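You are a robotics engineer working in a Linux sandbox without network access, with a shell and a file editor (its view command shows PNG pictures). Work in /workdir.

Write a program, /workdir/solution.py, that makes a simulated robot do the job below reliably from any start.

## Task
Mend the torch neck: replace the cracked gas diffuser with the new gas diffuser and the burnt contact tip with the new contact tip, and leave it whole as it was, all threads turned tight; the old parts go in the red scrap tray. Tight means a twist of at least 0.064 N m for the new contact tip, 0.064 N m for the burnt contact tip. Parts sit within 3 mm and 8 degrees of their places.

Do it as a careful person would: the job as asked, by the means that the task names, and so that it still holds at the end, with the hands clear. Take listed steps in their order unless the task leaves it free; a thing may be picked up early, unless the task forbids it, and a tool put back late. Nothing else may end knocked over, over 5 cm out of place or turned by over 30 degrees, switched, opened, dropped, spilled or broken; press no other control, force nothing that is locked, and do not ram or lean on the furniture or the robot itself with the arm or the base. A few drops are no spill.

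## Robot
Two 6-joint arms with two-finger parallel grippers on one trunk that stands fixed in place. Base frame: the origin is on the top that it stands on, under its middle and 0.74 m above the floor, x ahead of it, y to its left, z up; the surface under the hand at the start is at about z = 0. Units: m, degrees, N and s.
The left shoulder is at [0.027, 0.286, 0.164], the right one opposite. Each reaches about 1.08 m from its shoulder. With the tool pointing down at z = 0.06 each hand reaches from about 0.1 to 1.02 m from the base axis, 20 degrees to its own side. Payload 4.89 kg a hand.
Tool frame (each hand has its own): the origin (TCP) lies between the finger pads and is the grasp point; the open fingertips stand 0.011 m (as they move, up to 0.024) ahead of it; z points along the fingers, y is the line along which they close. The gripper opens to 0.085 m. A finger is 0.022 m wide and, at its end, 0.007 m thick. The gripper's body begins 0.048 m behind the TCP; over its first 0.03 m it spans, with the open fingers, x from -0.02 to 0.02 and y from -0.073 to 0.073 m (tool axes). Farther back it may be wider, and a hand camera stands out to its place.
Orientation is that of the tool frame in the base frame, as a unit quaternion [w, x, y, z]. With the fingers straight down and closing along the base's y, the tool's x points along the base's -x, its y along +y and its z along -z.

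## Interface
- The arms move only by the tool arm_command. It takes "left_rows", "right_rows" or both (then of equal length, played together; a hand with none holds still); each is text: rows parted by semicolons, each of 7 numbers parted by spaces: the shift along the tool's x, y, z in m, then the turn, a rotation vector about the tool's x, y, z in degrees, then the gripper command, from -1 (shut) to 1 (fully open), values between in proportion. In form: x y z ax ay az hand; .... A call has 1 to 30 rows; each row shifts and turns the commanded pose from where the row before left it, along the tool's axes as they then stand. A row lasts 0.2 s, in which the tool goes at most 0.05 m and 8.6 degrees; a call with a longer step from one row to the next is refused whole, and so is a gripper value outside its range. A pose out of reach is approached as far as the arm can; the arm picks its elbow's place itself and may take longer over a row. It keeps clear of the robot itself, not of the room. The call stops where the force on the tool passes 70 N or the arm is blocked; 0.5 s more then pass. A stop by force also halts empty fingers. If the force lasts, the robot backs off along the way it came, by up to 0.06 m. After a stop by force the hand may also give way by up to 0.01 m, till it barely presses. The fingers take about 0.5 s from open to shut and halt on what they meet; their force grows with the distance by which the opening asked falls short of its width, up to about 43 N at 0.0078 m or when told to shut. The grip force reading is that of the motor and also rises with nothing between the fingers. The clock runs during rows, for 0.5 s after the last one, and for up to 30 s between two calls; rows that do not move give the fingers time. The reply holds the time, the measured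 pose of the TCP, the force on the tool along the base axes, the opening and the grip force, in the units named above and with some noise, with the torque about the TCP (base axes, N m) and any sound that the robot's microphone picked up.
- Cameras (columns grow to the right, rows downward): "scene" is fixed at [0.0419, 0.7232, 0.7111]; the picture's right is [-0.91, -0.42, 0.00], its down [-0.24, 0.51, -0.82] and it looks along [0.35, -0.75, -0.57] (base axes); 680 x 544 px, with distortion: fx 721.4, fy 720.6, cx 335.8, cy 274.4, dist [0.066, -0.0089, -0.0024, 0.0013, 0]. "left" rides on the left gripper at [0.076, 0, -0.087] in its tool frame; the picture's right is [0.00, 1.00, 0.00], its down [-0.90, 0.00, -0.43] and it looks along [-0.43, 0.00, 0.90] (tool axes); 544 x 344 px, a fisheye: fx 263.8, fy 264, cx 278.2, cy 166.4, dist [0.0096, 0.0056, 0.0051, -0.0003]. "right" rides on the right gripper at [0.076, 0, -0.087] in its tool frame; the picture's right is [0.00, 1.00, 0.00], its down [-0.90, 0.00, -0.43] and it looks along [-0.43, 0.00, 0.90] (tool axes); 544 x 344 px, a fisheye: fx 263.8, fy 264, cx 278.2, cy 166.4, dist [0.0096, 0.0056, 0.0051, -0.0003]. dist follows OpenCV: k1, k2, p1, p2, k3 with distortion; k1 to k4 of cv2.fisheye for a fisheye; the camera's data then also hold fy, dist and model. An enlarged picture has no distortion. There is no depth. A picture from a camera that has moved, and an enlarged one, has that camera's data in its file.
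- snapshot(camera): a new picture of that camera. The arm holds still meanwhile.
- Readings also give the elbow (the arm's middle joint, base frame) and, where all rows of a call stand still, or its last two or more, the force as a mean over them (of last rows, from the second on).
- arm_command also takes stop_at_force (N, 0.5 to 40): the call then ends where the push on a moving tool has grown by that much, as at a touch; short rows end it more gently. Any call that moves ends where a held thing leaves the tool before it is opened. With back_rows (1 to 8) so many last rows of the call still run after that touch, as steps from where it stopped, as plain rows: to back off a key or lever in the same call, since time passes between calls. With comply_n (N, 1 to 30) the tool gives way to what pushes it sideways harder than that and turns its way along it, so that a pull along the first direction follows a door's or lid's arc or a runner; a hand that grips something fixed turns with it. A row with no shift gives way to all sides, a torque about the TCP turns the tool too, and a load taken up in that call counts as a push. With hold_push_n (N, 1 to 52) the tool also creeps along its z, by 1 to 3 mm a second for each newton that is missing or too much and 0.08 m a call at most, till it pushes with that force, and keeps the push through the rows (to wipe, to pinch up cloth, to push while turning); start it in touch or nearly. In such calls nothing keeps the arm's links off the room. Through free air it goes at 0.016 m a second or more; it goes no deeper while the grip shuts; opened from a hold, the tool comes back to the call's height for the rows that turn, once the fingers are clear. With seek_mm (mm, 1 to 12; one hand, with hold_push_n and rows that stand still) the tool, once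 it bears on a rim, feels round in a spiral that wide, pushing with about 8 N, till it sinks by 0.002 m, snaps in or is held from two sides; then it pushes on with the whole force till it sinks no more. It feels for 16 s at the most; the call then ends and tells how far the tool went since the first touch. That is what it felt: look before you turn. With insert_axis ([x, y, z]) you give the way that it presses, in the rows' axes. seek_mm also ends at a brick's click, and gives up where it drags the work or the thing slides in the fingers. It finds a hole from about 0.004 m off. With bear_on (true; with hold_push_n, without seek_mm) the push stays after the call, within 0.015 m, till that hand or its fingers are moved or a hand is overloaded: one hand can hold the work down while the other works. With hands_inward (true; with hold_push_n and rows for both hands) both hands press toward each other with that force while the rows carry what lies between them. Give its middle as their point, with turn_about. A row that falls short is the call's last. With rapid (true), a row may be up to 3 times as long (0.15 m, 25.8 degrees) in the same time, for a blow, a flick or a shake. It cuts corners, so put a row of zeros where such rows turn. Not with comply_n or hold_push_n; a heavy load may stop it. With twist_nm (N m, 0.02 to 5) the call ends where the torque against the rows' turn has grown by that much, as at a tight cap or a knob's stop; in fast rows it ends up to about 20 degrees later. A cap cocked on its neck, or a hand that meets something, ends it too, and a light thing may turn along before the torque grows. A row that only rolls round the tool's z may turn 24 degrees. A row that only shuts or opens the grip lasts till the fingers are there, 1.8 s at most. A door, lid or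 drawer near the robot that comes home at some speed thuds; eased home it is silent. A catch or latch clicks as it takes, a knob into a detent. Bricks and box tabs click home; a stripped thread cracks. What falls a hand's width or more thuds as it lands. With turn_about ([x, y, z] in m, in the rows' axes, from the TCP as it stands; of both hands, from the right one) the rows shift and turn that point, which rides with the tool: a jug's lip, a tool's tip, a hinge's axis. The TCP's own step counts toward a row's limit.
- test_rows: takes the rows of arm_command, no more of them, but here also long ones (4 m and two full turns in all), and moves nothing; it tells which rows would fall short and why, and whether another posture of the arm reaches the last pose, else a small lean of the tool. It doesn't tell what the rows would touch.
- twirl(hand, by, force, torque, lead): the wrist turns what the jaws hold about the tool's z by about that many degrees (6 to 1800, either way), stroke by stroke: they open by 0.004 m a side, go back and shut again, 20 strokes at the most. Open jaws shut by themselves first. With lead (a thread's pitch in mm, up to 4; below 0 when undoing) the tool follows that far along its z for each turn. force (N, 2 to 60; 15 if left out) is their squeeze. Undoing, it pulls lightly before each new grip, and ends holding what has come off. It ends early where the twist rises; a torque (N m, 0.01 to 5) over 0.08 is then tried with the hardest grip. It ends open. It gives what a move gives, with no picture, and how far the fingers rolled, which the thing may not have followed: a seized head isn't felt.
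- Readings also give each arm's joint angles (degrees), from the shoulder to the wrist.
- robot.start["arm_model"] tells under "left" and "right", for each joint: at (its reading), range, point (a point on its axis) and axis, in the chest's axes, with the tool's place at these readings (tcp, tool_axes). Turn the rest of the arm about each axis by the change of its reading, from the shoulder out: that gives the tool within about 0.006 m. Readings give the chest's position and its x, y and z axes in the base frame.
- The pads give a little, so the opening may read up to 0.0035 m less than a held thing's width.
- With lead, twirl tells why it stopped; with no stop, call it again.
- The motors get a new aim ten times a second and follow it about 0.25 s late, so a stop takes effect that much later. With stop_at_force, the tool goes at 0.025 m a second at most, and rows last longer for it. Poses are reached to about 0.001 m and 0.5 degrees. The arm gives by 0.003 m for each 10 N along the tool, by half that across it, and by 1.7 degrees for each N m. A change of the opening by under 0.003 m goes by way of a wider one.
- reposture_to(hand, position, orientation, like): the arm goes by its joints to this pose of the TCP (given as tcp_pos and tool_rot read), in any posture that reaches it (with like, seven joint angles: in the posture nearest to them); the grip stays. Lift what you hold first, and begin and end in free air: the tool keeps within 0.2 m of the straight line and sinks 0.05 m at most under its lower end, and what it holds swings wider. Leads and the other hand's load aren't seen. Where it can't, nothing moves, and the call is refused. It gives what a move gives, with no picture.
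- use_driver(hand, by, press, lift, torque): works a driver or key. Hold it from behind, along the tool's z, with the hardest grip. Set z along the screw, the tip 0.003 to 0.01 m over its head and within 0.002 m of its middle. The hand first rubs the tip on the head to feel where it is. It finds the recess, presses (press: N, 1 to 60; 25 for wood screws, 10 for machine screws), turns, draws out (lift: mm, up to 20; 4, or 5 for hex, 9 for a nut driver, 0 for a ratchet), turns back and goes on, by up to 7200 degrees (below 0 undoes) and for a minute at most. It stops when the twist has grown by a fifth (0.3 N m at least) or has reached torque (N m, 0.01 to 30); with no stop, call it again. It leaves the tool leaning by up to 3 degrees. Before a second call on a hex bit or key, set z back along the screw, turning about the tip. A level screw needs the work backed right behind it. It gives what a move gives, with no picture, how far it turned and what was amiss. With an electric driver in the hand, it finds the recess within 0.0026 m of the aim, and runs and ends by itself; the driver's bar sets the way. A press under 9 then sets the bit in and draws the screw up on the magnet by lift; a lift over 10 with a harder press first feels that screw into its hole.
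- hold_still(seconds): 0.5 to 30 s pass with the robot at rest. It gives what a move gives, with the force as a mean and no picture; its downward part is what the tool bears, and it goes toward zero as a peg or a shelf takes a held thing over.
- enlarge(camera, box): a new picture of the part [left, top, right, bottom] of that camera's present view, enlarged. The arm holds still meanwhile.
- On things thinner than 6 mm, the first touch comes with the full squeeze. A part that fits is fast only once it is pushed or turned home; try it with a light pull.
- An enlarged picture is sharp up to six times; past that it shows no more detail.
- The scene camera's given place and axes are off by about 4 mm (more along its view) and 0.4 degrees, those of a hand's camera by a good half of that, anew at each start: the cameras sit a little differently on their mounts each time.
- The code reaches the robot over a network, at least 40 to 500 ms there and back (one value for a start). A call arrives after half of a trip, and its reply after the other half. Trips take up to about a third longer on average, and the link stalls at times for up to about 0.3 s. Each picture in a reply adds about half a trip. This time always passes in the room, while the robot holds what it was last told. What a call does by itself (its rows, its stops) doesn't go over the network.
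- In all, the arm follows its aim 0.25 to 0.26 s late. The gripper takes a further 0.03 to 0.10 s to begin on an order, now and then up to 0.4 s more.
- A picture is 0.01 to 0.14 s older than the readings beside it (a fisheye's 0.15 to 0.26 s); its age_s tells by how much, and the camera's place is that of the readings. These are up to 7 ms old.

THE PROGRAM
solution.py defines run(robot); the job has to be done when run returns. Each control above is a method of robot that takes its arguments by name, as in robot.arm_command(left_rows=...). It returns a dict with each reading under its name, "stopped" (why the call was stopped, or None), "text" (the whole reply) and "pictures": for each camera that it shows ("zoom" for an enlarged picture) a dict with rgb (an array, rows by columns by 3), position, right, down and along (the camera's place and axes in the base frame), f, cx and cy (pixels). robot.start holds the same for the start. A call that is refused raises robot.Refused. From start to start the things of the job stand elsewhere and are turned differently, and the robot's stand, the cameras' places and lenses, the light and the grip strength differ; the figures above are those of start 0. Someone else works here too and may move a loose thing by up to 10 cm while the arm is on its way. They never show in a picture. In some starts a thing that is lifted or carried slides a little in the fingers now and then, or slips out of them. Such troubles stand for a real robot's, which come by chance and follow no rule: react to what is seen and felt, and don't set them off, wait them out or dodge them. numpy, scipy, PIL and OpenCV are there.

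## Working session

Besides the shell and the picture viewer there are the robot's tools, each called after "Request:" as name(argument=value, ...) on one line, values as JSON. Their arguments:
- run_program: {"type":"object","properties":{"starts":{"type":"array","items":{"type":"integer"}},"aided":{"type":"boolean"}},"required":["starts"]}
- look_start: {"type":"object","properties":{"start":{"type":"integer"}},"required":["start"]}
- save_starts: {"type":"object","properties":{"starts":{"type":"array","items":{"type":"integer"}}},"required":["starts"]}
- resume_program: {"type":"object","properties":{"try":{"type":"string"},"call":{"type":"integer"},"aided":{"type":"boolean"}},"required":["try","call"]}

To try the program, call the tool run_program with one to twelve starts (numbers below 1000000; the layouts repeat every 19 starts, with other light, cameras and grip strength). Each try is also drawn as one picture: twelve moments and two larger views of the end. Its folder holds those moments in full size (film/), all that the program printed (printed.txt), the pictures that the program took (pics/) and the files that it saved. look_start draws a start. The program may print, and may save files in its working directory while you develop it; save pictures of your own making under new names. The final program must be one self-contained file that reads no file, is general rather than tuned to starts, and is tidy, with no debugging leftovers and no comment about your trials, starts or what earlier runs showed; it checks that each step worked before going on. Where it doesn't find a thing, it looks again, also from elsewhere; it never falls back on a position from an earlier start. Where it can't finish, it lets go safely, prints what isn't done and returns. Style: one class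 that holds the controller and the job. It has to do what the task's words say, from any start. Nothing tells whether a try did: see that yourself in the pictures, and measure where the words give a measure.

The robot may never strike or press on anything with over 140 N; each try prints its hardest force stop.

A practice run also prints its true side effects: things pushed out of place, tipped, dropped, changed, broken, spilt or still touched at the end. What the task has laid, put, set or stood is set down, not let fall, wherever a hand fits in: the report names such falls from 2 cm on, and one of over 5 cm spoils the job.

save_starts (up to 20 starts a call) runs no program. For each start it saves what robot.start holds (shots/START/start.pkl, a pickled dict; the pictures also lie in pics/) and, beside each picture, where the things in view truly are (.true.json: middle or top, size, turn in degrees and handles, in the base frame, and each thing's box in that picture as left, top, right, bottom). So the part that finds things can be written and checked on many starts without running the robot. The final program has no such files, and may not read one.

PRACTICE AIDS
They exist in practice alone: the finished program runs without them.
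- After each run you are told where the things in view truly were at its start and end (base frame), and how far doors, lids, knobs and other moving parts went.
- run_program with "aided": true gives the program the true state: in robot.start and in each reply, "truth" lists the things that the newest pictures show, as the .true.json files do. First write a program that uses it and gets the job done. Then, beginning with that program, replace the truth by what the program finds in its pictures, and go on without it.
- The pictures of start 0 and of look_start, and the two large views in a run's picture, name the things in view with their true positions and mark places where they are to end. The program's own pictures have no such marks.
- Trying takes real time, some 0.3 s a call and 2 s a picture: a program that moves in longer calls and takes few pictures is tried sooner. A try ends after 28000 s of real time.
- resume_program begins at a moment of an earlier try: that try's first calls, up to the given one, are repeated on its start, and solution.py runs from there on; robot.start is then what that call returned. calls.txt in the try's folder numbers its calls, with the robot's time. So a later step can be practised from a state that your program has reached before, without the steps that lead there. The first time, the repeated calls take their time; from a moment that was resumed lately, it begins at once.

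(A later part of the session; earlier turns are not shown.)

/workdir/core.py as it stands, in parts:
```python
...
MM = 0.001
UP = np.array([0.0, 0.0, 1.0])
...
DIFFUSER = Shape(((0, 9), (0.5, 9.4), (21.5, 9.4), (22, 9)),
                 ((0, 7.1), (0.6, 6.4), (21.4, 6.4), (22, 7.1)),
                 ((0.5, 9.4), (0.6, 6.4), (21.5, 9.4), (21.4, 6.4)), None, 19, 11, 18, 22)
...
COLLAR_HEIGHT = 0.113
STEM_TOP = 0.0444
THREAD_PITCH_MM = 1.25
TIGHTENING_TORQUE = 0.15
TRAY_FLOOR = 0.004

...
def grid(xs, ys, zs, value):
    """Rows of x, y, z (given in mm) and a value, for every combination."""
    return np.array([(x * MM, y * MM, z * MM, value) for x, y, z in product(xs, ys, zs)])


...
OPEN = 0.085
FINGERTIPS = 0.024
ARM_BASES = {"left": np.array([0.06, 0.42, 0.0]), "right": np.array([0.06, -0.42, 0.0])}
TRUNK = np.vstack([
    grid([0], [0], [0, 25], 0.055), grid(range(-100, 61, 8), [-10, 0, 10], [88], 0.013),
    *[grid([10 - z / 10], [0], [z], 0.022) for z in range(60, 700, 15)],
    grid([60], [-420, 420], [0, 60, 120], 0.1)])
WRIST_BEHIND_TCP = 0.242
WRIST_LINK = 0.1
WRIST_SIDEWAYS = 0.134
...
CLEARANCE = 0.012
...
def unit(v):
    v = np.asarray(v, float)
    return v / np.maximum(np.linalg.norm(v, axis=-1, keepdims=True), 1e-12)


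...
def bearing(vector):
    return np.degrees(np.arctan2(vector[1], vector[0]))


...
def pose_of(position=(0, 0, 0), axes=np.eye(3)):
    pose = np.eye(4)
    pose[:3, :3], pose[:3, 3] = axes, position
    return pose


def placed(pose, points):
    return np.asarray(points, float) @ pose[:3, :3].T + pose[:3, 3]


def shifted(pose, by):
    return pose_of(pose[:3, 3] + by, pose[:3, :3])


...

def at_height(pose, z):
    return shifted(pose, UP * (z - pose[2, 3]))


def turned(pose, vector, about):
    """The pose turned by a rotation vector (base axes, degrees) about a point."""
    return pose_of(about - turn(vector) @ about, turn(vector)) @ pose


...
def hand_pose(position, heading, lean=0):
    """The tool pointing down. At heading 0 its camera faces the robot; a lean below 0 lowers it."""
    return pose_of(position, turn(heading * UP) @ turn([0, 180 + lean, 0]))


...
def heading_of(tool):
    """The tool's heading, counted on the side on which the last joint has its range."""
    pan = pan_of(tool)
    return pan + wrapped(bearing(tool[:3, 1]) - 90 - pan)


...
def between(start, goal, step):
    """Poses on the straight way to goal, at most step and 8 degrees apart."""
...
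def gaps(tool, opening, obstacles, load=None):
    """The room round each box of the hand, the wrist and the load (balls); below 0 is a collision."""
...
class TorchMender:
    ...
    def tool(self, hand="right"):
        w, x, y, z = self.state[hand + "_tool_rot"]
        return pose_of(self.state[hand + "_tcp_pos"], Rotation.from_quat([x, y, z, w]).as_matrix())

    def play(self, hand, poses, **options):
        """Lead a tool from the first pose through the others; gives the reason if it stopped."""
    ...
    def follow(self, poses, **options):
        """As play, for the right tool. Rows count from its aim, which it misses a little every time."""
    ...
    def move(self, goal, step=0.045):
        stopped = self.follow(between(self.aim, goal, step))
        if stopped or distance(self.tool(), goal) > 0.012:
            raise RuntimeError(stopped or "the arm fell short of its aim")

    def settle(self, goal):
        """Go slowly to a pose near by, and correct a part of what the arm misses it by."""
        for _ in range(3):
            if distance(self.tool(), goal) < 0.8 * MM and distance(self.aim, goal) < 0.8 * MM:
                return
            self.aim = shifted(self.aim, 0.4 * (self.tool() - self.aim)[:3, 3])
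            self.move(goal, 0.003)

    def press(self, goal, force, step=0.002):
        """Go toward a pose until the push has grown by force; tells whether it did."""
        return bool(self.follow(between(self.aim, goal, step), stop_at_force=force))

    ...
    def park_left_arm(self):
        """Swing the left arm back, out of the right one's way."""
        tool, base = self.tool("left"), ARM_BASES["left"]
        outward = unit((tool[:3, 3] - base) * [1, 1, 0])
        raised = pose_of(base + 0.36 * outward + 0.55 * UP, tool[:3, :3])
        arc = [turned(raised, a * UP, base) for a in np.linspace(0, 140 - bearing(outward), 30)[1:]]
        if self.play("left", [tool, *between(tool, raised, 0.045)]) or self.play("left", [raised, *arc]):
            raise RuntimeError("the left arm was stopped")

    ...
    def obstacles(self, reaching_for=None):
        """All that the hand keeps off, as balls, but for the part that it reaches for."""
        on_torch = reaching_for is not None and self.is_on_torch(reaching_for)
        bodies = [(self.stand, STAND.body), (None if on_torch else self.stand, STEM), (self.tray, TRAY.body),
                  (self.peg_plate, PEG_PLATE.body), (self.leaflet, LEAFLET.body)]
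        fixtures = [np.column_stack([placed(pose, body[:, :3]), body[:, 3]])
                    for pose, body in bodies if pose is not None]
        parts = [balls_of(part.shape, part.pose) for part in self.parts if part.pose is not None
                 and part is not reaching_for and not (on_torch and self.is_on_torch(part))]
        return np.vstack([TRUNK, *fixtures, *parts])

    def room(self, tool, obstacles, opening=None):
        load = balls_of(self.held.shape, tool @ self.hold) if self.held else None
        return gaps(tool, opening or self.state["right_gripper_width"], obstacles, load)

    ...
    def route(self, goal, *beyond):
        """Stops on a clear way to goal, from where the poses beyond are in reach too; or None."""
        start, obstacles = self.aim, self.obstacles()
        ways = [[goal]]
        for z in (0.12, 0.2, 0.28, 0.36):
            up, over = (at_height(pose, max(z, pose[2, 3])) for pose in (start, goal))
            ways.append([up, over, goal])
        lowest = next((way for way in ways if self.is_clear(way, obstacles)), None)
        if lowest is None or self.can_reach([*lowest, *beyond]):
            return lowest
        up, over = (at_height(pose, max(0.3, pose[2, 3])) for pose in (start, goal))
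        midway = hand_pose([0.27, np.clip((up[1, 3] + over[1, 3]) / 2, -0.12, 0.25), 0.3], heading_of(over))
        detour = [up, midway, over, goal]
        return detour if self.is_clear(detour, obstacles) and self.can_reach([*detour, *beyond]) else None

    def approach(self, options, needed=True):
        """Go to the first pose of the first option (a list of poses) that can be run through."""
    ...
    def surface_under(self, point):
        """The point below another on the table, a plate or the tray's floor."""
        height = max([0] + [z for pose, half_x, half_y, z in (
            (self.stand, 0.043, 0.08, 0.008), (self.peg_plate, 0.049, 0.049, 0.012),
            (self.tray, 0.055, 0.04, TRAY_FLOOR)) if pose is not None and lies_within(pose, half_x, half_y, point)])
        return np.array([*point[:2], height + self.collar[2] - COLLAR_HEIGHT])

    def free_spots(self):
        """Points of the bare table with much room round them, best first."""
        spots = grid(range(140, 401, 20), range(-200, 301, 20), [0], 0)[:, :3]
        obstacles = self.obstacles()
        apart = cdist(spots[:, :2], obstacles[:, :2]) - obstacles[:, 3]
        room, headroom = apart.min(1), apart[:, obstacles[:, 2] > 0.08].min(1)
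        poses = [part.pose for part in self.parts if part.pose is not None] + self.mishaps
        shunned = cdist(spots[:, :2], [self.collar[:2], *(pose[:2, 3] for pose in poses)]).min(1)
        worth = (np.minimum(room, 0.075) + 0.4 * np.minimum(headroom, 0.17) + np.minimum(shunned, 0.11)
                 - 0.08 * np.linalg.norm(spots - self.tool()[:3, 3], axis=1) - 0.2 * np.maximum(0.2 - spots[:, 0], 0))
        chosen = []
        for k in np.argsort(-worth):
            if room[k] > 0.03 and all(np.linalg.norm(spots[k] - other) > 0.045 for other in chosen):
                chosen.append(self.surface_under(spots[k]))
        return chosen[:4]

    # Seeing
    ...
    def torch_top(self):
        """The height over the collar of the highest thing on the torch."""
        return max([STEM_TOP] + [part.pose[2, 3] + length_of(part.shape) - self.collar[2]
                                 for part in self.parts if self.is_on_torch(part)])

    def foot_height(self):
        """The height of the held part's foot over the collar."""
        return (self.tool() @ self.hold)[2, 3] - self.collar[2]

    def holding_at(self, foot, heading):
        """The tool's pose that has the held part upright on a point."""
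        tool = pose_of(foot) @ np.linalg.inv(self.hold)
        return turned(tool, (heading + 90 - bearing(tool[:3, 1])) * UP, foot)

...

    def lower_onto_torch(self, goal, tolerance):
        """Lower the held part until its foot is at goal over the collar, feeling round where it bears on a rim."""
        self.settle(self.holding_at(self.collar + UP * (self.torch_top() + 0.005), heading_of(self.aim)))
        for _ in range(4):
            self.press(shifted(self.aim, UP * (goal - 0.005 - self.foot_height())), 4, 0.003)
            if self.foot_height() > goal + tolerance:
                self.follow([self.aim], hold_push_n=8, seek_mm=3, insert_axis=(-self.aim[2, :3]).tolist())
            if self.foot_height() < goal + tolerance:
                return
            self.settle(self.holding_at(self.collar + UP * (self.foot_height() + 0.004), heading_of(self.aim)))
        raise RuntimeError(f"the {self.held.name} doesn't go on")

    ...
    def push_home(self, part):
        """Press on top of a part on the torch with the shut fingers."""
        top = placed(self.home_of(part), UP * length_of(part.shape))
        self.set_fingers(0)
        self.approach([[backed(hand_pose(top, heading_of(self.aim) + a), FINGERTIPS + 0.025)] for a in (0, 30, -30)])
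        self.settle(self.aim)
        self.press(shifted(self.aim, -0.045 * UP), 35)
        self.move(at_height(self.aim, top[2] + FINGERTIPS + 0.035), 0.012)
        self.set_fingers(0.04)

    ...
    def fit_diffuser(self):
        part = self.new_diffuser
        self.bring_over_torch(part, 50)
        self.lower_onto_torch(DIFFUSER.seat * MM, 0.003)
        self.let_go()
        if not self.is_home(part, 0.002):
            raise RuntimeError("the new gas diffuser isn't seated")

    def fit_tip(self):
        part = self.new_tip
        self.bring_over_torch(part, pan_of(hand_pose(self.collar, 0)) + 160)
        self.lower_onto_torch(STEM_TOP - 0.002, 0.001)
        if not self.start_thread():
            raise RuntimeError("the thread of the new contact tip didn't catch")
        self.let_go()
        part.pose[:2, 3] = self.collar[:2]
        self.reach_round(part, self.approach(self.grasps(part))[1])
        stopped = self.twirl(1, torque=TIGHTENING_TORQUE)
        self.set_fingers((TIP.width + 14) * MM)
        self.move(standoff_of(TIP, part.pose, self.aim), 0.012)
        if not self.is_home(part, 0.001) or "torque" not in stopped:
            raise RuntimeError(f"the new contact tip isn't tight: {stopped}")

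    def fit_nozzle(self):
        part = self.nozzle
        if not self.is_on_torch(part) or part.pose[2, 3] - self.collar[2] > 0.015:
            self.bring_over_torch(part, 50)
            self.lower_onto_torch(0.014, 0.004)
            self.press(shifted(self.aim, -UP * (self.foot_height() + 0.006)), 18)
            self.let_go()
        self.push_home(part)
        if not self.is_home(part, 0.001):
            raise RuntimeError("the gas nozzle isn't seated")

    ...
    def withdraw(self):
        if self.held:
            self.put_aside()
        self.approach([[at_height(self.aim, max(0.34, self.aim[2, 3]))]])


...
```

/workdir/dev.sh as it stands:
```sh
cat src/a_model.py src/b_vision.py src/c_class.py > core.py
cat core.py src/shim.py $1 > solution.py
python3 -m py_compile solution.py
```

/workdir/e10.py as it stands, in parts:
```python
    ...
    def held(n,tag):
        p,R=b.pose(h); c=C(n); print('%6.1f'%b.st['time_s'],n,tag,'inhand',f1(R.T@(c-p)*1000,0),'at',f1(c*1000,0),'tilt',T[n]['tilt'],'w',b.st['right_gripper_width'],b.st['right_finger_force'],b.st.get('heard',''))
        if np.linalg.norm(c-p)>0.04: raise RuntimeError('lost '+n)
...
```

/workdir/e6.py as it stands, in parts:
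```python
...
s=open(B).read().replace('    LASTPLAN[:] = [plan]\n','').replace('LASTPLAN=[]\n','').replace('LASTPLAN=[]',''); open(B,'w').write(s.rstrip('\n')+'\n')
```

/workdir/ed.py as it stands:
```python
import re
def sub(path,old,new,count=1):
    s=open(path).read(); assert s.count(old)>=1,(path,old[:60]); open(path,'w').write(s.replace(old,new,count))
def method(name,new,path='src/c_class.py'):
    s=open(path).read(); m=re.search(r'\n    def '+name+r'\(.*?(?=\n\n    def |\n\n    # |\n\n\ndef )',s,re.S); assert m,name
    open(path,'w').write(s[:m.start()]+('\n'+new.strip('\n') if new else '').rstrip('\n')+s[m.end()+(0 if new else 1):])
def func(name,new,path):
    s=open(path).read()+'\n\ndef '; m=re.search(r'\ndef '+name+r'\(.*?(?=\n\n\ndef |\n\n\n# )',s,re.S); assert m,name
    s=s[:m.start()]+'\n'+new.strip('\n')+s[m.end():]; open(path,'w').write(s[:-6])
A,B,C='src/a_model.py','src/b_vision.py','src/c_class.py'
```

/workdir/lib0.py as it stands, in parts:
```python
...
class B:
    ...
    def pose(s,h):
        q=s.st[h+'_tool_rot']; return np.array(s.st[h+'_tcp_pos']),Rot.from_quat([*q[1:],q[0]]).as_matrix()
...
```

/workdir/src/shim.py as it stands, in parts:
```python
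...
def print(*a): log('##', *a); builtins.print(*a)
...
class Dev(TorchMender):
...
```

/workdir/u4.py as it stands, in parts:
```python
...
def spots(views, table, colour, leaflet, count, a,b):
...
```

```bash
cd /workdir && cat > e7.py <<'E'
from ed import *
sub(A,'WRIST_BEHIND_TCP = 0.242\n','FAR_LIMIT = grid([740], range(-600, 701, 100), range(0, 701, 100), 0.1)\nWRIST_BEHIND_TCP = 0.242\n')
sub(C,'np.vstack([TRUNK, *fixtures, *parts])','np.vstack([TRUNK, FAR_LIMIT, *fixtures, *parts])')
sub(A,'''def at_height(pose, z):
    return shifted(pose, UP * (z - pose[2, 3]))
''','''def raised(pose, z):
    """A pose of the right tool lifted to at least z, and drawn in to where the arm reaches up there."""
    outward = (pose[:3, 3] - ARM_BASES["right"]) * [1, 1, 0]
    rise = max(0, z - pose[2, 3])
    excess = max(0, np.linalg.norm(outward) - 0.93 + 0.5 * z) if rise else 0
    return shifted(pose, rise * UP - excess * unit(outward))
''')
sub(C,'''            up, over = (at_height(pose, max(z, pose[2, 3])) for pose in (start, goal))
            ways.append([up, over, goal])
''','''            ways.append([raised(start, z), raised(goal, z), goal])
''')
sub(C,'''        ways = [[goal]]
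        for z in (0.12, 0.2, 0.28, 0.36):
            ways.append([raised(start, z), raised(goal, z), goal])
''','''        ways = [[goal], *([raised(start, z), raised(goal, z), goal] for z in (0.12, 0.2, 0.28, 0.36))]
''')
sub(C,'''        up, over = (at_height(pose, max(0.3, pose[2, 3])) for pose in (start, goal))
''','''        up, over = raised(start, 0.3), raised(goal, 0.3)
''')
sub(C,'self.move(at_height(self.aim, top[2] + FINGERTIPS + 0.035), 0.012)','self.move(raised(self.aim, top[2] + FINGERTIPS + 0.035), 0.012)')
sub(C,'self.approach([[at_height(self.aim, max(0.34, self.aim[2, 3]))]])','self.approach([[raised(self.aim, 0.34)], [hand_pose([0.3, -0.15, 0.4], 0)]])')
sub(C,'''        raised = pose_of(base + 0.36 * outward + 0.55 * UP, tool[:3, :3])
        arc = [turned(raised, a * UP, base) for a in np.linspace(0, 140 - bearing(outward), 30)[1:]]
        if self.play("left", [tool, *between(tool, raised, 0.045)]) or self.play("left", [raised, *arc]):
''','''        high = pose_of(base + 0.36 * outward + 0.55 * UP, tool[:3, :3])
        arc = [turned(high, a * UP, base) for a in np.linspace(0, 140 - bearing(outward), 30)]
        if self.play("left", [tool, *between(tool, high, 0.045)]) or self.play("left", arc):
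''')
sub(C,'''            if room[k] > 0.03 and all(np.linalg.norm(spots[k] - other) > 0.045 for other in chosen):
                chosen.append(self.surface_under(spots[k]))
        return chosen[:4]
''','''            if (len(chosen) < 4 and room[k] > 0.03 and np.linalg.norm(spots[k] - ARM_BASES["right"]) > 0.3
                    and all(np.linalg.norm(spots[k] - other) > 0.045 for other in chosen)
                    and gaps(hand_pose(spots[k] + 0.03 * UP, 0), OPEN, obstacles)[-1] > CLEARANCE):
                chosen.append(self.surface_under(spots[k]))
        return chosen
''')
method('lower_onto_torch','''
    def lower_onto_torch(self, goal):
        """Lower the held part and feel round with it, until its foot is about at goal over the collar."""
        self.settle(self.holding_at(self.collar + UP * (self.torch_top() + 0.007), heading_of(self.aim)))
        for _ in range(4):
            self.press(shifted(self.aim, UP * (goal - 0.007 - self.foot_height())), 4, 0.003)
            self.follow([self.aim], hold_push_n=8, seek_mm=3, insert_axis=(-self.aim[2, :3]).tolist())
            if self.foot_height() < goal + 0.005:
                return
            self.settle(self.holding_at(self.collar + UP * (self.foot_height() + 0.004), heading_of(self.aim)))
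        raise RuntimeError(f"the {self.held.name} doesn't go on")
''')
sub(C,'self.lower_onto_torch(DIFFUSER.seat * MM, 0.003)','self.lower_onto_torch(DIFFUSER.seat * MM)')
sub(C,'self.lower_onto_torch(STEM_TOP - 0.002, 0.001)','self.lower_onto_torch(THREAD_MOUTH)')
sub(C,'self.lower_onto_torch(0.014, 0.004)','self.lower_onto_torch(NOZZLE_BINDS - 0.002)')
sub(C,'part.pose[2, 3] - self.collar[2] > 0.015:','part.pose[2, 3] - self.collar[2] > NOZZLE_BINDS:')
sub(C,'        part.pose[:2, 3] = self.collar[:2]\n','        part.pose[:3, 3] = self.collar + UP * (THREAD_MOUTH - THREAD_PITCH_MM * MM)\n')
sub(A,'STEM_TOP = 0.0444\n','STEM_TOP = 0.0444\nTHREAD_MOUTH = 0.0427\nNOZZLE_BINDS = 0.015\n')
E
python3 e7.py; grep -n at_height src/*; cat > slide.py <<'E'

_sr = Dev.sight_resting
_st = {}
_rr = Dev.reach_round
def _reach(s, part, grasp):
    if not _st: _st['rng'] = np.random.default_rng(int(abs(s.robot.start['right_tcp_pos'][0]) * 1e4) + 5); _st['done'] = set()
    names = [f.name for f in traceback.extract_stack()]
    if 'pick_up' in names and part.name not in _st['done']:
        _st['done'].add(part.name); g = _st['rng']
        dz, dx, tilt = g.uniform(-3, 6), g.uniform(-2, 2), g.choice([0, 1]) * g.uniform(-8, 8)
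        print('SLIDE', part.name, '%.1f %.1f %.1f' % (dz, dx, tilt))
        D = pose_of(dz * MM * UP + dx * MM * grasp[:3, 0]) @ turned(np.eye(4), tilt * grasp[:3, 1], placed(part.pose, UP * part.shape.grip * MM))
        grasp, part.pose = D @ grasp, D @ part.pose
    _rr(s, part, grasp)
Dev.reach_round = _reach
E
sh dev.sh slide.py
```

```text
(no output)
```

Request:
run_program(starts=[209,210,212,215,218,221,222,226], aided=true)

```text
start 209: the program ran to its end; ended at 563 s after 251 calls; force stops 0; side effects: none; picture: runs/027_start209/film.png
truly, at the start (base frame, m): new gas diffuser middle [0.372, 0.123, 0.011], turned 70.0 degrees; new contact tip middle [0.192, -0.014, 0.019], turned -63.0 degrees; gas nozzle middle [0.275, 0.05, 0.152], turned -90.0 degrees; burnt contact tip middle [0.275, 0.05, 0.169], turned -90.0 degrees; red scrap tray top [0.175, -0.141, 0.004], turned -63.0 degrees; leaflet middle [0.576, 0.067, 0.133], turned -107.0 degrees
truly, at the end (base frame, m): new gas diffuser middle [0.275, 0.05, 0.146], turned 45.0 degrees; new contact tip middle [0.275, 0.05, 0.169], turned 150.0 degrees; gas nozzle middle [0.275, 0.05, 0.151], turned -101.0 degrees; cracked gas diffuser middle [0.186, -0.161, 0.015], turned -90.0 degrees; burnt contact tip middle [0.168, -0.12, 0.023], turned -150.0 degrees; red scrap tray top [0.175, -0.141, 0.004], turned -63.0 degrees; red scrap tray middle [0.175, -0.141, 0.013], turned -63.0 degrees; leaflet middle [0.576, 0.067, 0.133], turned -107.0 degrees
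SLIDE new gas diffuser 5.5 0.8 -0.0
SLIDE new contact tip -0.5 1.8 -6.8
SLIDE gas nozzle 2.7 1.0 6.1
The torch neck is mended.
calls 251 pics 31 time 563.2 real 837

start 210: the program ran to its end; ended at 524 s after 207 calls; force stops 0; side effects: none; picture: runs/027_start210/film.png
truly, at the start (base frame, m): new gas diffuser middle [0.347, 0.031, 0.011], turned 159.0 degrees; new contact tip middle [0.104, 0.135, 0.019], turned -149.0 degrees; gas nozzle middle [0.275, -0.05, 0.152], turned -90.0 degrees; burnt contact tip middle [0.275, -0.05, 0.169], turned -90.0 degrees; red scrap tray top [0.368, -0.273, 0.004], turned -79.0 degrees; leaflet middle [0.51, 0.03, 0.133], turned -95.0 degrees; red scrap tray middle [0.368, -0.273, 0.013], turned -79.0 degrees
truly, at the end (base frame, m): new gas diffuser middle [0.275, -0.05, 0.146], turned -150.0 degrees; new contact tip middle [0.275, -0.05, 0.169], turned 22.0 degrees; gas nozzle middle [0.275, -0.05, 0.151], turned -100.0 degrees; cracked gas diffuser middle [0.365, -0.252, 0.015], turned -27.0 degrees; burnt contact tip middle [0.376, -0.293, 0.023], turned -90.0 degrees; red scrap tray top [0.368, -0.273, 0.004], turned -79.0 degrees; leaflet middle [0.51, 0.03, 0.133], turned -95.0 degrees; red scrap tray middle [0.368, -0.273, 0.013], turned -79.0 degrees
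SLIDE new gas diffuser -2.6 -1.7 1.4
SLIDE new contact tip -1.8 1.3 0.0
SLIDE gas nozzle 1.1 -0.3 0.0
The torch neck is mended.
calls 207 pics 25 time 524.1 real 705

start 212: the program ran to its end; ended at 493 s after 208 calls; force stops 0; side effects: none; picture: runs/027_start212/film.png
truly, at the start (base frame, m): new gas diffuser middle [0.15, -0.001, 0.011], turned 121.0 degrees; new contact tip middle [0.222, 0.025, 0.019], turned -84.0 degrees; gas nozzle middle [0.225, -0.05, 0.152], turned -90.0 degrees; burnt contact tip middle [0.225, -0.05, 0.169], turned -90.0 degrees; red scrap tray top [0.257, -0.312, 0.004], turned -83.0 degrees; leaflet middle [0.434, 0.012, 0.133], turned -93.0 degrees
truly, at the end (base frame, m): new gas diffuser middle [0.225, -0.05, 0.146], turned -147.0 degrees; new contact tip middle [0.225, -0.05, 0.169], turned -154.0 degrees; gas nozzle middle [0.225, -0.05, 0.151], turned -100.0 degrees; cracked gas diffuser middle [0.255, -0.337, 0.015], turned -91.0 degrees; burnt contact tip middle [0.257, -0.272, 0.01], turned -27.0 degrees; red scrap tray top [0.257, -0.312, 0.004], turned -83.0 degrees; leaflet middle [0.434, 0.012, 0.133], turned -93.0 degrees; red scrap tray middle [0.257, -0.312, 0.013], turned -83.0 degrees
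SLIDE new gas diffuser 5.0 -2.0 0.0
SLIDE new contact tip 0.8 -1.5 0.0
SLIDE gas nozzle 4.1 -0.8 0.0
The torch neck is mended.
calls 208 pics 25 time 492.7 real 680

start 215: the program ran to its end; ended at 773 s after 530 calls; force stops 0; side effects: none; picture: runs/027_start215/film.png
truly, at the start (base frame, m): new gas diffuser middle [0.341, 0.187, 0.011], turned -33.0 degrees; new contact tip middle [0.127, -0.059, 0.019], turned 65.0 degrees; gas nozzle middle [0.275, 0.0, 0.152], turned -90.0 degrees; burnt contact tip middle [0.275, 0.0, 0.169], turned -90.0 degrees; red scrap tray top [0.236, -0.235, 0.004], turned -112.0 degrees; leaflet middle [0.552, -0.1, 0.133], turned -85.0 degrees
truly, at the end (base frame, m): new gas diffuser middle [0.341, 0.187, 0.011], turned -33.0 degrees; new contact tip middle [0.127, -0.059, 0.019], turned 65.0 degrees; gas nozzle middle [0.647, 0.417, 0.013], turned 11.0 degrees; cracked gas diffuser middle [0.275, 0.0, 0.146], turned -90.0 degrees; burnt contact tip middle [0.275, 0.0, 0.169], turned -90.0 degrees; red scrap tray top [0.236, -0.235, 0.004], turned -112.0 degrees; leaflet middle [0.552, -0.1, 0.133], turned -85.0 degrees
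Trouble: the gas nozzle slipped out of the fingers
Trouble: the gas nozzle is nowhere to be seen
Trouble: the gas nozzle is nowhere to be seen
Trouble: the gas nozzle is nowhere to be seen
Trouble: the gas nozzle is nowhere to be seen
Trouble: the gas nozzle is nowhere to be seen
Not done: take the gas nozzle off; scrap the burnt contact tip; scrap the cracked gas diffuser; fit the new gas diffuser; screw the new contact tip in; put the gas nozzle back on
calls 530 pics 123 time 772.8 real 1193

start 218: the program ran to its end; ended at 516 s after 224 calls; force stops 0; side effects: none; picture: runs/027_start218/film.png
truly, at the start (base frame, m): new gas diffuser middle [0.364, 0.126, 0.011], turned -11.0 degrees; new contact tip middle [0.391, 0.079, 0.019], turned -173.0 degrees; gas nozzle middle [0.275, 0.1, 0.152], turned -90.0 degrees; burnt contact tip middle [0.275, 0.1, 0.169], turned -90.0 degrees; red scrap tray top [0.313, -0.139, 0.004], turned -104.0 degrees; leaflet middle [0.63, 0.109, 0.133], turned -93.0 degrees; red scrap tray middle [0.313, -0.139, 0.013], turned -104.0 degrees
truly, at the end (base frame, m): new gas diffuser middle [0.275, 0.1, 0.146], turned -111.0 degrees; new contact tip middle [0.275, 0.1, 0.169], turned -26.0 degrees; gas nozzle middle [0.275, 0.1, 0.151], turned -100.0 degrees; cracked gas diffuser middle [0.321, -0.12, 0.015], turned -170.0 degrees; burnt contact tip middle [0.308, -0.16, 0.023], turned -92.0 degrees; red scrap tray top [0.313, -0.139, 0.004], turned -104.0 degrees; red scrap tray middle [0.313, -0.139, 0.013], turned -104.0 degrees
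SLIDE new gas diffuser 5.6 1.1 5.9
SLIDE new contact tip -0.7 -1.1 -1.0
SLIDE gas nozzle -2.1 1.7 -0.8
The torch neck is mended.
calls 224 pics 28 time 515.3 real 724

start 221: the program ran to its end; ended at 523 s after 242 calls; force stops 0; side effects: none; picture: runs/027_start221/film.png
truly, at the start (base frame, m): new gas diffuser middle [0.357, 0.124, 0.011], turned 76.0 degrees; new contact tip middle [0.202, -0.008, 0.019], turned 136.0 degrees; gas nozzle middle [0.275, 0.0, 0.152], turned -90.0 degrees; burnt contact tip middle [0.275, 0.0, 0.169], turned -90.0 degrees; red scrap tray top [0.137, -0.166, 0.004], turned -62.0 degrees; leaflet middle [0.605, -0.114, 0.133], turned -78.0 degrees
truly, at the end (base frame, m): new gas diffuser middle [0.275, 0.0, 0.146], turned 23.0 degrees; new contact tip middle [0.275, 0.0, 0.169], turned -33.0 degrees; gas nozzle middle [0.275, 0.0, 0.151], turned -104.0 degrees; cracked gas diffuser middle [0.148, -0.191, 0.015], turned -122.0 degrees; burnt contact tip middle [0.124, -0.133, 0.01], turned -151.0 degrees; red scrap tray top [0.137, -0.166, 0.004], turned -62.0 degrees; red scrap tray middle [0.137, -0.166, 0.013], turned -62.0 degrees; leaflet middle [0.605, -0.114, 0.133], turned -78.0 degrees
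SLIDE new gas diffuser 6.0 -1.6 -0.0
SLIDE new contact tip -0.6 -0.7 3.2
SLIDE gas nozzle 5.9 -0.2 -0.0
The torch neck is mended.
calls 242 pics 29 time 523.3 real 801

start 222: the program ran to its end; ended at 884 s after 466 calls; force stops 0; side effects: none; picture: runs/027_start222/film.png
truly, at the start (base frame, m): new gas diffuser middle [0.343, 0.128, 0.011], turned -115.0 degrees; new contact tip middle [0.299, 0.056, 0.019], turned -122.0 degrees; gas nozzle middle [0.275, -0.05, 0.152], turned -90.0 degrees; burnt contact tip middle [0.275, -0.05, 0.169], turned -90.0 degrees; red scrap tray top [0.208, -0.29, 0.004], turned -113.0 degrees; leaflet middle [0.516, -0.101, 0.133], turned -92.0 degrees
truly, at the end (base frame, m): new gas diffuser middle [0.275, -0.05, 0.146], turned -65.0 degrees; new contact tip middle [0.275, -0.05, 0.169], turned -38.0 degrees; gas nozzle middle [0.275, -0.05, 0.151], turned -88.0 degrees; cracked gas diffuser middle [0.193, -0.319, 0.015], turned -92.0 degrees; burnt contact tip middle [0.226, -0.263, 0.01], turned 152.0 degrees; red scrap tray top [0.208, -0.29, 0.004], turned -113.0 degrees; leaflet middle [0.516, -0.101, 0.133], turned -92.0 degrees; red scrap tray middle [0.208, -0.29, 0.013], turned -113.0 degrees
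SLIDE new gas diffuser -1.9 -0.6 -0.0
SLIDE new contact tip -1.4 0.5 0.0
SLIDE gas nozzle -1.8 1.3 -2.8
Trouble: the arm fell short of its aim
Trouble: the gas nozzle isn't where it was
Trouble: the gas nozzle is nowhere to be seen
The torch neck is mended.
calls 466 pics 77 time 883.7 real 1313

start 226: the program ran to its end; ended at 582 s after 235 calls; force stops 0; side effects: none; picture: runs/027_start226/film.png
truly, at the start (base frame, m): new gas diffuser middle [0.191, 0.173, 0.011], turned -61.0 degrees; new contact tip middle [0.301, 0.176, 0.019], turned -173.0 degrees; gas nozzle middle [0.275, 0.1, 0.152], turned -90.0 degrees; burnt contact tip middle [0.275, 0.1, 0.169], turned -90.0 degrees; red scrap tray top [0.284, -0.167, 0.004], turned -68.0 degrees; leaflet middle [0.501, 0.155, 0.133], turned -96.0 degrees; red scrap tray middle [0.284, -0.167, 0.013], turned -68.0 degrees; electrode carton middle [0.69, 0.57, 0.02], turned -86.0 degrees
truly, at the end (base frame, m): new gas diffuser middle [0.275, 0.1, 0.146], turned 45.0 degrees; new contact tip middle [0.275, 0.1, 0.169], turned -87.0 degrees; gas nozzle middle [0.275, 0.1, 0.151], turned -96.0 degrees; cracked gas diffuser middle [0.277, -0.15, 0.015], turned -180.0 degrees; burnt contact tip middle [0.295, -0.187, 0.023], turned -91.0 degrees; red scrap tray top [0.284, -0.167, 0.004], turned -68.0 degrees; leaflet middle [0.501, 0.155, 0.133], turned -96.0 degrees; red scrap tray middle [0.284, -0.167, 0.013], turned -68.0 degrees
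SLIDE new gas diffuser -2.5 0.3 -6.4
SLIDE new contact tip 5.8 1.8 -0.0
SLIDE gas nozzle 1.4 0.7 0.0
The torch neck is mended.
calls 235 pics 28 time 581.7 real 792
```

```bash
cd /workdir; ls; wc -l src/*.py; cat src/a_model.py
```

```text
__pycache__
core.py
core.sh
data.py
dev.py
dev.sh
drop.py
e1.py
e10.py
e11.py
e2.py
e3.py
e4.py
e5.py
e6.py
e7.py
e8.py
e9.py
ed.py
ev1.pkl
ev1.py
ev2.py
ev3.py
lib0.py
m1.py
mast.py
mont.py
mounts.pkl
ov.py
p2.py
p3.py
p4.py
p5.py
pics
plan.py
rep.sh
runs
shots
slide.py
solution.py
src
start0
t1.py
t2.py
t3.py
t4.py
t5.py
t6.py
t7.py
t8.py
t9.py
tr.py
u1.py
u2.py
u3.py
u4.py
vis.py
wr.py
  324 src/a_model.py
  282 src/b_vision.py
  655 src/c_class.py
   58 src/shim.py
   28 src/stage1.py
   22 src/x1.py
 1369 total
"""Mend a welding torch neck: swap its gas diffuser and contact tip, then refit the gas nozzle.

The right arm does the work and sees with its own camera, which it calibrates on the nozzle.
Poses are 4 x 4 matrices in the base frame; lengths are in metres unless marked as mm.
"""
from collections import namedtuple
from itertools import product
from types import SimpleNamespace

import cv2
import numpy as np
from scipy.spatial.distance import cdist
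from scipy.spatial.transform import Rotation

MM = 0.001
UP = np.array([0.0, 0.0, 1.0])

# ---------------------------------------------------------------------------------- the things

# A turned part in its own frame (z along its axis from its foot, mm): outer and inner profile and
# the circles that show as edges, all as (z, radius); its hexagon as (z low, z high, across flats);
# its width between the fingers; the height at which it is gripped, and how far ahead of the TCP
# that point then lies; the height of its foot over the torch's collar when it is home.
Shape = namedtuple("Shape", "outer bore rings hexagon width grip ahead seat")
NOZZLE = Shape(((0, 12.55), (53, 12.55), (77, 9.9)), ((0, 9.8), (53, 9.8), (77, 8)),
               ((0, 12.55), (0, 9.8), (7.2, 12.55), (19.2, 12.55), (77, 9.9), (77, 8)),
               None, 25, 40, 12, 0)
DIFFUSER = Shape(((0, 9), (0.5, 9.4), (21.5, 9.4), (22, 9)),
                 ((0, 7.1), (0.6, 6.4), (21.4, 6.4), (22, 7.1)),
                 ((0.5, 9.4), (0.6, 6.4), (21.5, 9.4), (21.4, 6.4)), None, 19, 11, 18, 22)
TIP = Shape(((0, 4), (6.1, 4), (6.1, 5.7), (28.5, 5.7), (36.8, 3.25)), ((0, 0), (36.8, 0)),
            ((0, 4), (20.5, 5.7), (36.8, 3.25), (36.8, 0.65)), (6.1, 20.5, 12.9), 13, 14, 19, 38.3)
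COLLAR_HEIGHT = 0.113
STEM_TOP = 0.0444
THREAD_MOUTH = 0.0427
NOZZLE_BINDS = 0.015
THREAD_PITCH_MM = 1.25
TIGHTENING_TORQUE = 0.15
TRAY_FLOOR = 0.004

# Colours as log ratios to the table's (red to green, blue to green, brightness), and their spread.
Colour = namedtuple("Colour", "tone spread")
TEAL = Colour((-0.40, 0.20, -0.35), (0.16, 0.14, 0.5))
BLUE = Colour((-0.60, 0.60, -0.40), (0.25, 0.22, 0.5))
RED = Colour((0.95, 0.10, -0.60), (0.40, 0.18, 0.7))
PAPER = Colour((-0.02, 0.04, 0.45), (0.10, 0.10, 0.25))
COPPER = Colour((0.45, -0.30, -0.50), (0.18, 0.16, 0.6))
WHITE = Colour((-0.02, 0.04, 0.05), (0.08, 0.08, 0.6))
BURNT = Colour((0.22, -0.01, -1.10), (0.14, 0.10, 0.4))
SCORCHED = Colour((0.10, -0.07, -0.55), (0.09, 0.09, 0.3))


def grid(xs, ys, zs, value):
    """Rows of x, y, z (given in mm) and a value, for every combination."""
    return np.array([(x * MM, y * MM, z * MM, value) for x, y, z in product(xs, ys, zs)])


def border(half_x, half_y, z, value, spacing=20):
    """Rows as from grid, along the sides of a level rectangle."""
    xs, ys = (np.linspace(-half, half, int(2 * half / spacing) + 2) for half in (half_x, half_y))
    return np.vstack([grid(xs, ys[[0, -1]], [z], value), grid(xs[[0, -1]], ys, [z], value)])


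def plate_probes(half_x, half_y, z):
    return np.vstack([border(half_x - 3, half_y - 3, z, 1), border(half_x + 4, half_y + 4, z, -1)])


# The larger things, each in its own frame on the table. Probes are points that have the colour (1)
# or lack it (-1); the body is a set of balls (x, y, z, radius) that the hand keeps off.
Fixture = namedtuple("Fixture", "colour probes turns body")
NECK_ON_STAND = np.array([0.0, 0.0385, COLLAR_HEIGHT])
STAND = Fixture(TEAL, plate_probes(40, 77.5, 8), range(0, 180, 2), np.vstack([
    grid(range(-40, 41, 5), np.arange(-77.5, 78, 5), [8], 0),
    grid([-30, 30], [-67, 66], [8], 7 * MM),
    grid(range(-20, 21, 10), [-56, -46, -36], range(15, 56, 10), 8 * MM),
    grid([0], range(-78, -25, 10), [34], 17 * MM),
    *[grid([0], [50 * np.sin(a) - 11.5], [84 - 50 * np.cos(a)], 11 * MM)
      for a in np.linspace(-0.1, np.pi / 2, 14)],
    grid([0], [38.5], range(94, 108, 4), 13 * MM),
    grid([0], [38.5], range(112, 125, 4), 10 * MM)]))
STEM = grid([0], [38.5], range(128, 153, 4), 8 * MM)
TRAY = Fixture(RED, plate_probes(60, 45, 26), range(0, 180, 4),
               np.vstack([border(58, 43, z, 3 * MM, 5) for z in (12, 24)]))
PEG_PLATE = Fixture(BLUE, plate_probes(45, 45, 12), range(0, 90, 3), np.vstack([
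    grid(range(-45, 46, 5), range(-45, 46, 5), [12], 0),
    grid([-28, 28], [-28, 28], [12], 6.5 * MM), grid([0], [0], [11], 6 * MM)]))
LEAFLET = Fixture(PAPER, np.vstack([
    grid([6], range(-200, 201, 25), [0], 1), grid([-8], range(-200, 201, 25), [0], -1),
    *[grid([z * 0.364], [-y, y], [z], value)
      for z in (0, 60, 120, 180) for y, value in ((203, 1), (218, -1))]]),
    range(-60, 61, 2), np.vstack([
        grid([z * 0.364, 193 - z * 0.364], range(-210, 211, 15), [z], 8 * MM) for z in range(0, 271, 15)]))

# ----------------------------------------------------------------------------------- the robot

OPEN = 0.085
FINGERTIPS = 0.024
ARM_BASES = {"left": np.array([0.06, 0.42, 0.0]), "right": np.array([0.06, -0.42, 0.0])}
TRUNK = np.vstack([
    grid([0], [0], [0, 25], 0.055), grid(range(-100, 61, 8), [-10, 0, 10], [88], 0.013),
    *[grid([10 - z / 10], [0], [z], 0.022) for z in range(60, 700, 15)],
    grid([60], [-420, 420], [0, 60, 120], 0.1)])
FAR_LIMIT = grid([740], range(-600, 701, 100), range(0, 701, 100), 0.1)
WRIST_BEHIND_TCP = 0.242
WRIST_LINK = 0.1
WRIST_SIDEWAYS = 0.134
ROWS_ABOVE_FINGERS = 185
SURVEY_STATIONS = ((0.30, -0.15, 0), (0.33, -0.14, 90), (0.30, 0.15, 0), (0.33, 0.20, 90))
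CALIBRATION_VIEWS = ((140, 0, 0.045), (50, 22, 0.07), (50, -30, 0.06), (-40, 0, 0.045))
CLEARANCE = 0.012
LEAST_SUPPORT = 0.48
CELL = 0.003
TABLE = np.stack(np.meshgrid(np.arange(-0.03, 0.7, CELL), np.arange(-0.5, 0.5, CELL), [0.0]), -1)[:, :, 0]


def hand_boxes(opening):
    """Boxes round the hand with a margin (tool frame): lower corners and upper corners."""
    half = opening / 2 / MM
    boxes = np.array([
        (-12, 12, half + 8.5, 17, 24.5), (-13, 13, half + 15, -14, 18), (-18, 18, half + 31, -36, -14),
        (-24, 24, min(half + 46, 78), -56, -35), (-24, 24, 68 + half / 4, -100, -55),
        (-43, 43, 43, -200, -95), (38, 102, 26, -130, -78), (-59, -30, 22, -125, -79)]) * MM
    return boxes[:, [0, 2, 3]] * [1, -1, 1], boxes[:, [1, 2, 4]]


# ------------------------------------------------------------------------------------ geometry

def unit(v):
    v = np.asarray(v, float)
    return v / np.maximum(np.linalg.norm(v, axis=-1, keepdims=True), 1e-12)


def turn(vector):
    """The rotation matrix of a rotation vector in degrees."""
    return cv2.Rodrigues(np.radians(np.asarray(vector, float)))[0]


def turn_of(matrix):
    """The rotation vector, in degrees, of a rotation matrix."""
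    return Rotation.from_matrix(matrix).as_rotvec(degrees=True)


def wrapped(angle, period=360):
    return (angle + period / 2) % period - period / 2


def bearing(vector):
    return np.degrees(np.arctan2(vector[1], vector[0]))


def angle_between(a, b):
    return np.degrees(np.arccos(np.clip(a @ b, -1, 1)))


def pose_of(position=(0, 0, 0), axes=np.eye(3)):
    pose = np.eye(4)
    pose[:3, :3], pose[:3, 3] = axes, position
    return pose


def placed(pose, points):
    return np.asarray(points, float) @ pose[:3, :3].T + pose[:3, 3]


def shifted(pose, by):
    return pose_of(pose[:3, 3] + by, pose[:3, :3])


def backed(pose, distance):
    return shifted(pose, -distance * pose[:3, 2])


def raised(pose, z):
    """A pose of the right tool lifted to at least z, and drawn in to where the arm reaches up there."""
    outward = (pose[:3, 3] - ARM_BASES["right"]) * [1, 1, 0]
    rise = max(0, z - pose[2, 3])
    excess = max(0, np.linalg.norm(outward) - 0.93 + 0.5 * z) if rise else 0
    return shifted(pose, rise * UP - excess * unit(outward))


def turned(pose, vector, about):
    """The pose turned by a rotation vector (base axes, degrees) about a point."""
    return pose_of(about - turn(vector) @ about, turn(vector)) @ pose


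def distance(a, b):
    return np.linalg.norm(a[:3, 3] - b[:3, 3])


def length_of(shape):
    return shape.outer[-1][0] * MM


def middle_of(shape, pose):
    return placed(pose, UP * length_of(shape) / 2)


def is_standing(pose):
    return abs(pose[2, 2]) > 0.8


def balls_of(shape, pose):
    """A part as a row of balls (x, y, z, radius)."""
    radius = shape.width / 2 * MM
    heights = np.linspace(0.6 * radius, length_of(shape) - 0.6 * radius, 7)
    return np.column_stack([placed(pose, heights[:, None] * UP), np.full(7, 1.1 * radius)])


def resting_poses(shape, point):
    """The ways in which a part can stand or lie with its middle over a point of a level surface."""
    poses = [pose_of(point, turn(a * UP)) for a in range(0, 60, 12 if shape.hexagon else 60)]
    for a in np.arange(0, 180 if shape is DIFFUSER else 360, 0.25 / length_of(shape)):
        axes = turn(a * UP) @ turn([0, 90, 0]) @ turn(30 * UP)
        poses.append(backed(pose_of(point + UP * shape.width / 2 * MM, axes), length_of(shape) / 2))
    return poses


def hand_pose(position, heading, lean=0):
    """The tool pointing down. At heading 0 its camera faces the robot; a lean below 0 lowers it."""
    return pose_of(position, turn(heading * UP) @ turn([0, 180 + lean, 0]))


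def pan_of(tool):
    """The angle of the right arm's first joint at a pose of the tool."""
    wrist = (backed(tool, WRIST_BEHIND_TCP)[:3, 3] - ARM_BASES["right"])[:2]
    return bearing(wrist) - np.degrees(np.arcsin(min(1, WRIST_SIDEWAYS / np.linalg.norm(wrist))))


def heading_of(tool):
    """The tool's heading, counted on the side on which the last joint has its range."""
    pan = pan_of(tool)
    return pan + wrapped(bearing(tool[:3, 1]) - 90 - pan)


def wrist_balls(tool):
    """The right arm's wrist joints as balls (x, y, z, radius)."""
    sideways = turn(pan_of(tool) * UP)[:, 1]
    outer = backed(tool, WRIST_BEHIND_TCP)[:3, 3]
    inner = outer - WRIST_LINK * unit(np.cross(tool[:3, 2], sideways))
    centres = [outer, (outer + inner) / 2, *(inner - k * WRIST_SIDEWAYS * sideways for k in (0, 0.5, 1.05))]
    return np.column_stack([centres, np.full(len(centres), 0.06)])


def between(start, goal, step):
    """Poses on the straight way to goal, at most step and 8 degrees apart."""
    spin = (heading_of(goal) - heading_of(start)) * UP
    rest = turn_of(turn(-spin) @ goal[:3, :3] @ start[:3, :3].T)
    count = int(max(distance(start, goal) / step, (np.linalg.norm(spin) + np.linalg.norm(rest)) / 8)) + 1
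    return [pose_of((1 - t) * start[:3, 3] + t * goal[:3, 3], turn(t * spin) @ turn(t * rest) @ start[:3, :3])
            for t in np.arange(1, count + 1) / count]


def rows_through(poses, opening):
    """The rows that lead from the first pose through the others."""
    steps = [np.linalg.inv(a) @ b for a, b in zip(poses, poses[1:])]
    grip = np.clip(2 * opening / OPEN - 1, -1, 1)
    return ";".join(" ".join(f"{v:.6f}" for v in (*step[:3, 3], *turn_of(step[:3, :3]), grip))
                    for step in steps)


def gaps(tool, opening, obstacles, load=None):
    """The room round each box of the hand, the wrist and the load (balls); below 0 is a collision."""
    low, high = hand_boxes(opening)
    local = placed(np.linalg.inv(tool), obstacles[:, :3])[:, None]
    outside = np.maximum(low - local, local - high)
    away = np.linalg.norm(np.maximum(outside, 0), axis=2) + np.minimum(outside.max(2), 0)
    over_table = tool[2, 3] + np.minimum(low * tool[2, :3], high * tool[2, :3]).sum(1)
    room = list(np.minimum((away - obstacles[:, 3:]).min(0), over_table))
    for balls in (wrist_balls(tool), *([] if load is None else [load])):
        apart = cdist(balls[:, :3], obstacles[:, :3]) - obstacles[:, 3]
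        room.append((np.minimum(apart.min(1), balls[:, 2]) - balls[:, 3]).min())
    return np.array(room)


def sight_gap(eye, point, obstacles):
    """How far the line from an eye to a point keeps off the obstacles."""
    line = np.linspace(point, eye, 60)[2:]
    return (cdist(line, obstacles[:, :3]) - obstacles[:, 3]).min()


def grasp_on(shape, pose, heading, lean):
    """The tool's pose round a part, its fingertips off the surface now and once the part stands."""
    tool = backed(hand_pose(placed(pose, UP * shape.grip * MM), heading, lean), shape.ahead * MM)
    axis, foot = head_up(shape, pose, tool)[:3, 2:].T
    floor = foot[2] if is_standing(pose) else middle_of(shape, pose)[2] - shape.width / 2 * MM
    tips = np.array([[-0.011, 0, FINGERTIPS], [0.011, 0, FINGERTIPS]])
    tool = shifted(tool, UP * max(0, max(floor, 0) + 0.002 - placed(tool, tips)[:, 2].min()))
    return shifted(tool, axis * max(0, 0.004 - ((placed(tool, tips) - foot) @ axis).min()))


def standoff_of(shape, pose, tool):
    """The tool drawn back along its axis until its fingertips are well clear of a part."""
    balls = balls_of(shape, np.linalg.inv(tool) @ pose)
    return backed(tool, 0.033 - (balls[:, 2] - balls[:, 3]).min())


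def skew_of(hold):
    """The angle between the tool's axis and that of a part, given in the tool's frame."""
    return angle_between(-UP, hold[:3, 2])


def head_up(shape, pose, tool):
    """The same place of a part; the diffuser, alike at both ends, with its top toward the tool."""
    if shape is DIFFUSER and pose[:3, 2] @ tool[:3, 2] > 0:
        return pose @ pose_of(UP * length_of(shape), turn([180, 0, 0]))
    return pose


def clamped(shape, hold):
    """A part's pose in the tool's frame once the fingers have centred it and turned it into line."""
    axis, middle = hold[:3, 2], middle_of(shape, hold)
    in_line = unit(axis * [1, 0, 1])
    return shifted(turned(hold, unit(np.cross(axis, in_line)) * angle_between(axis, in_line), middle),
                   middle * [0, -1, 0])


def lies_within(pose, half_x, half_y, point):
    """Whether a point is over a rectangle in the frame of a pose."""
    return bool(np.all(np.abs(placed(np.linalg.inv(pose), point)[:2]) < [half_x, half_y]))


def lowest_of(shape, pose):
    """The height of a part's lowest point."""
    return min(pose[2, 3] + (z * pose[2, 2] - radius * np.hypot(*pose[:2, 2])) * MM for z, radius in shape.outer)
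```

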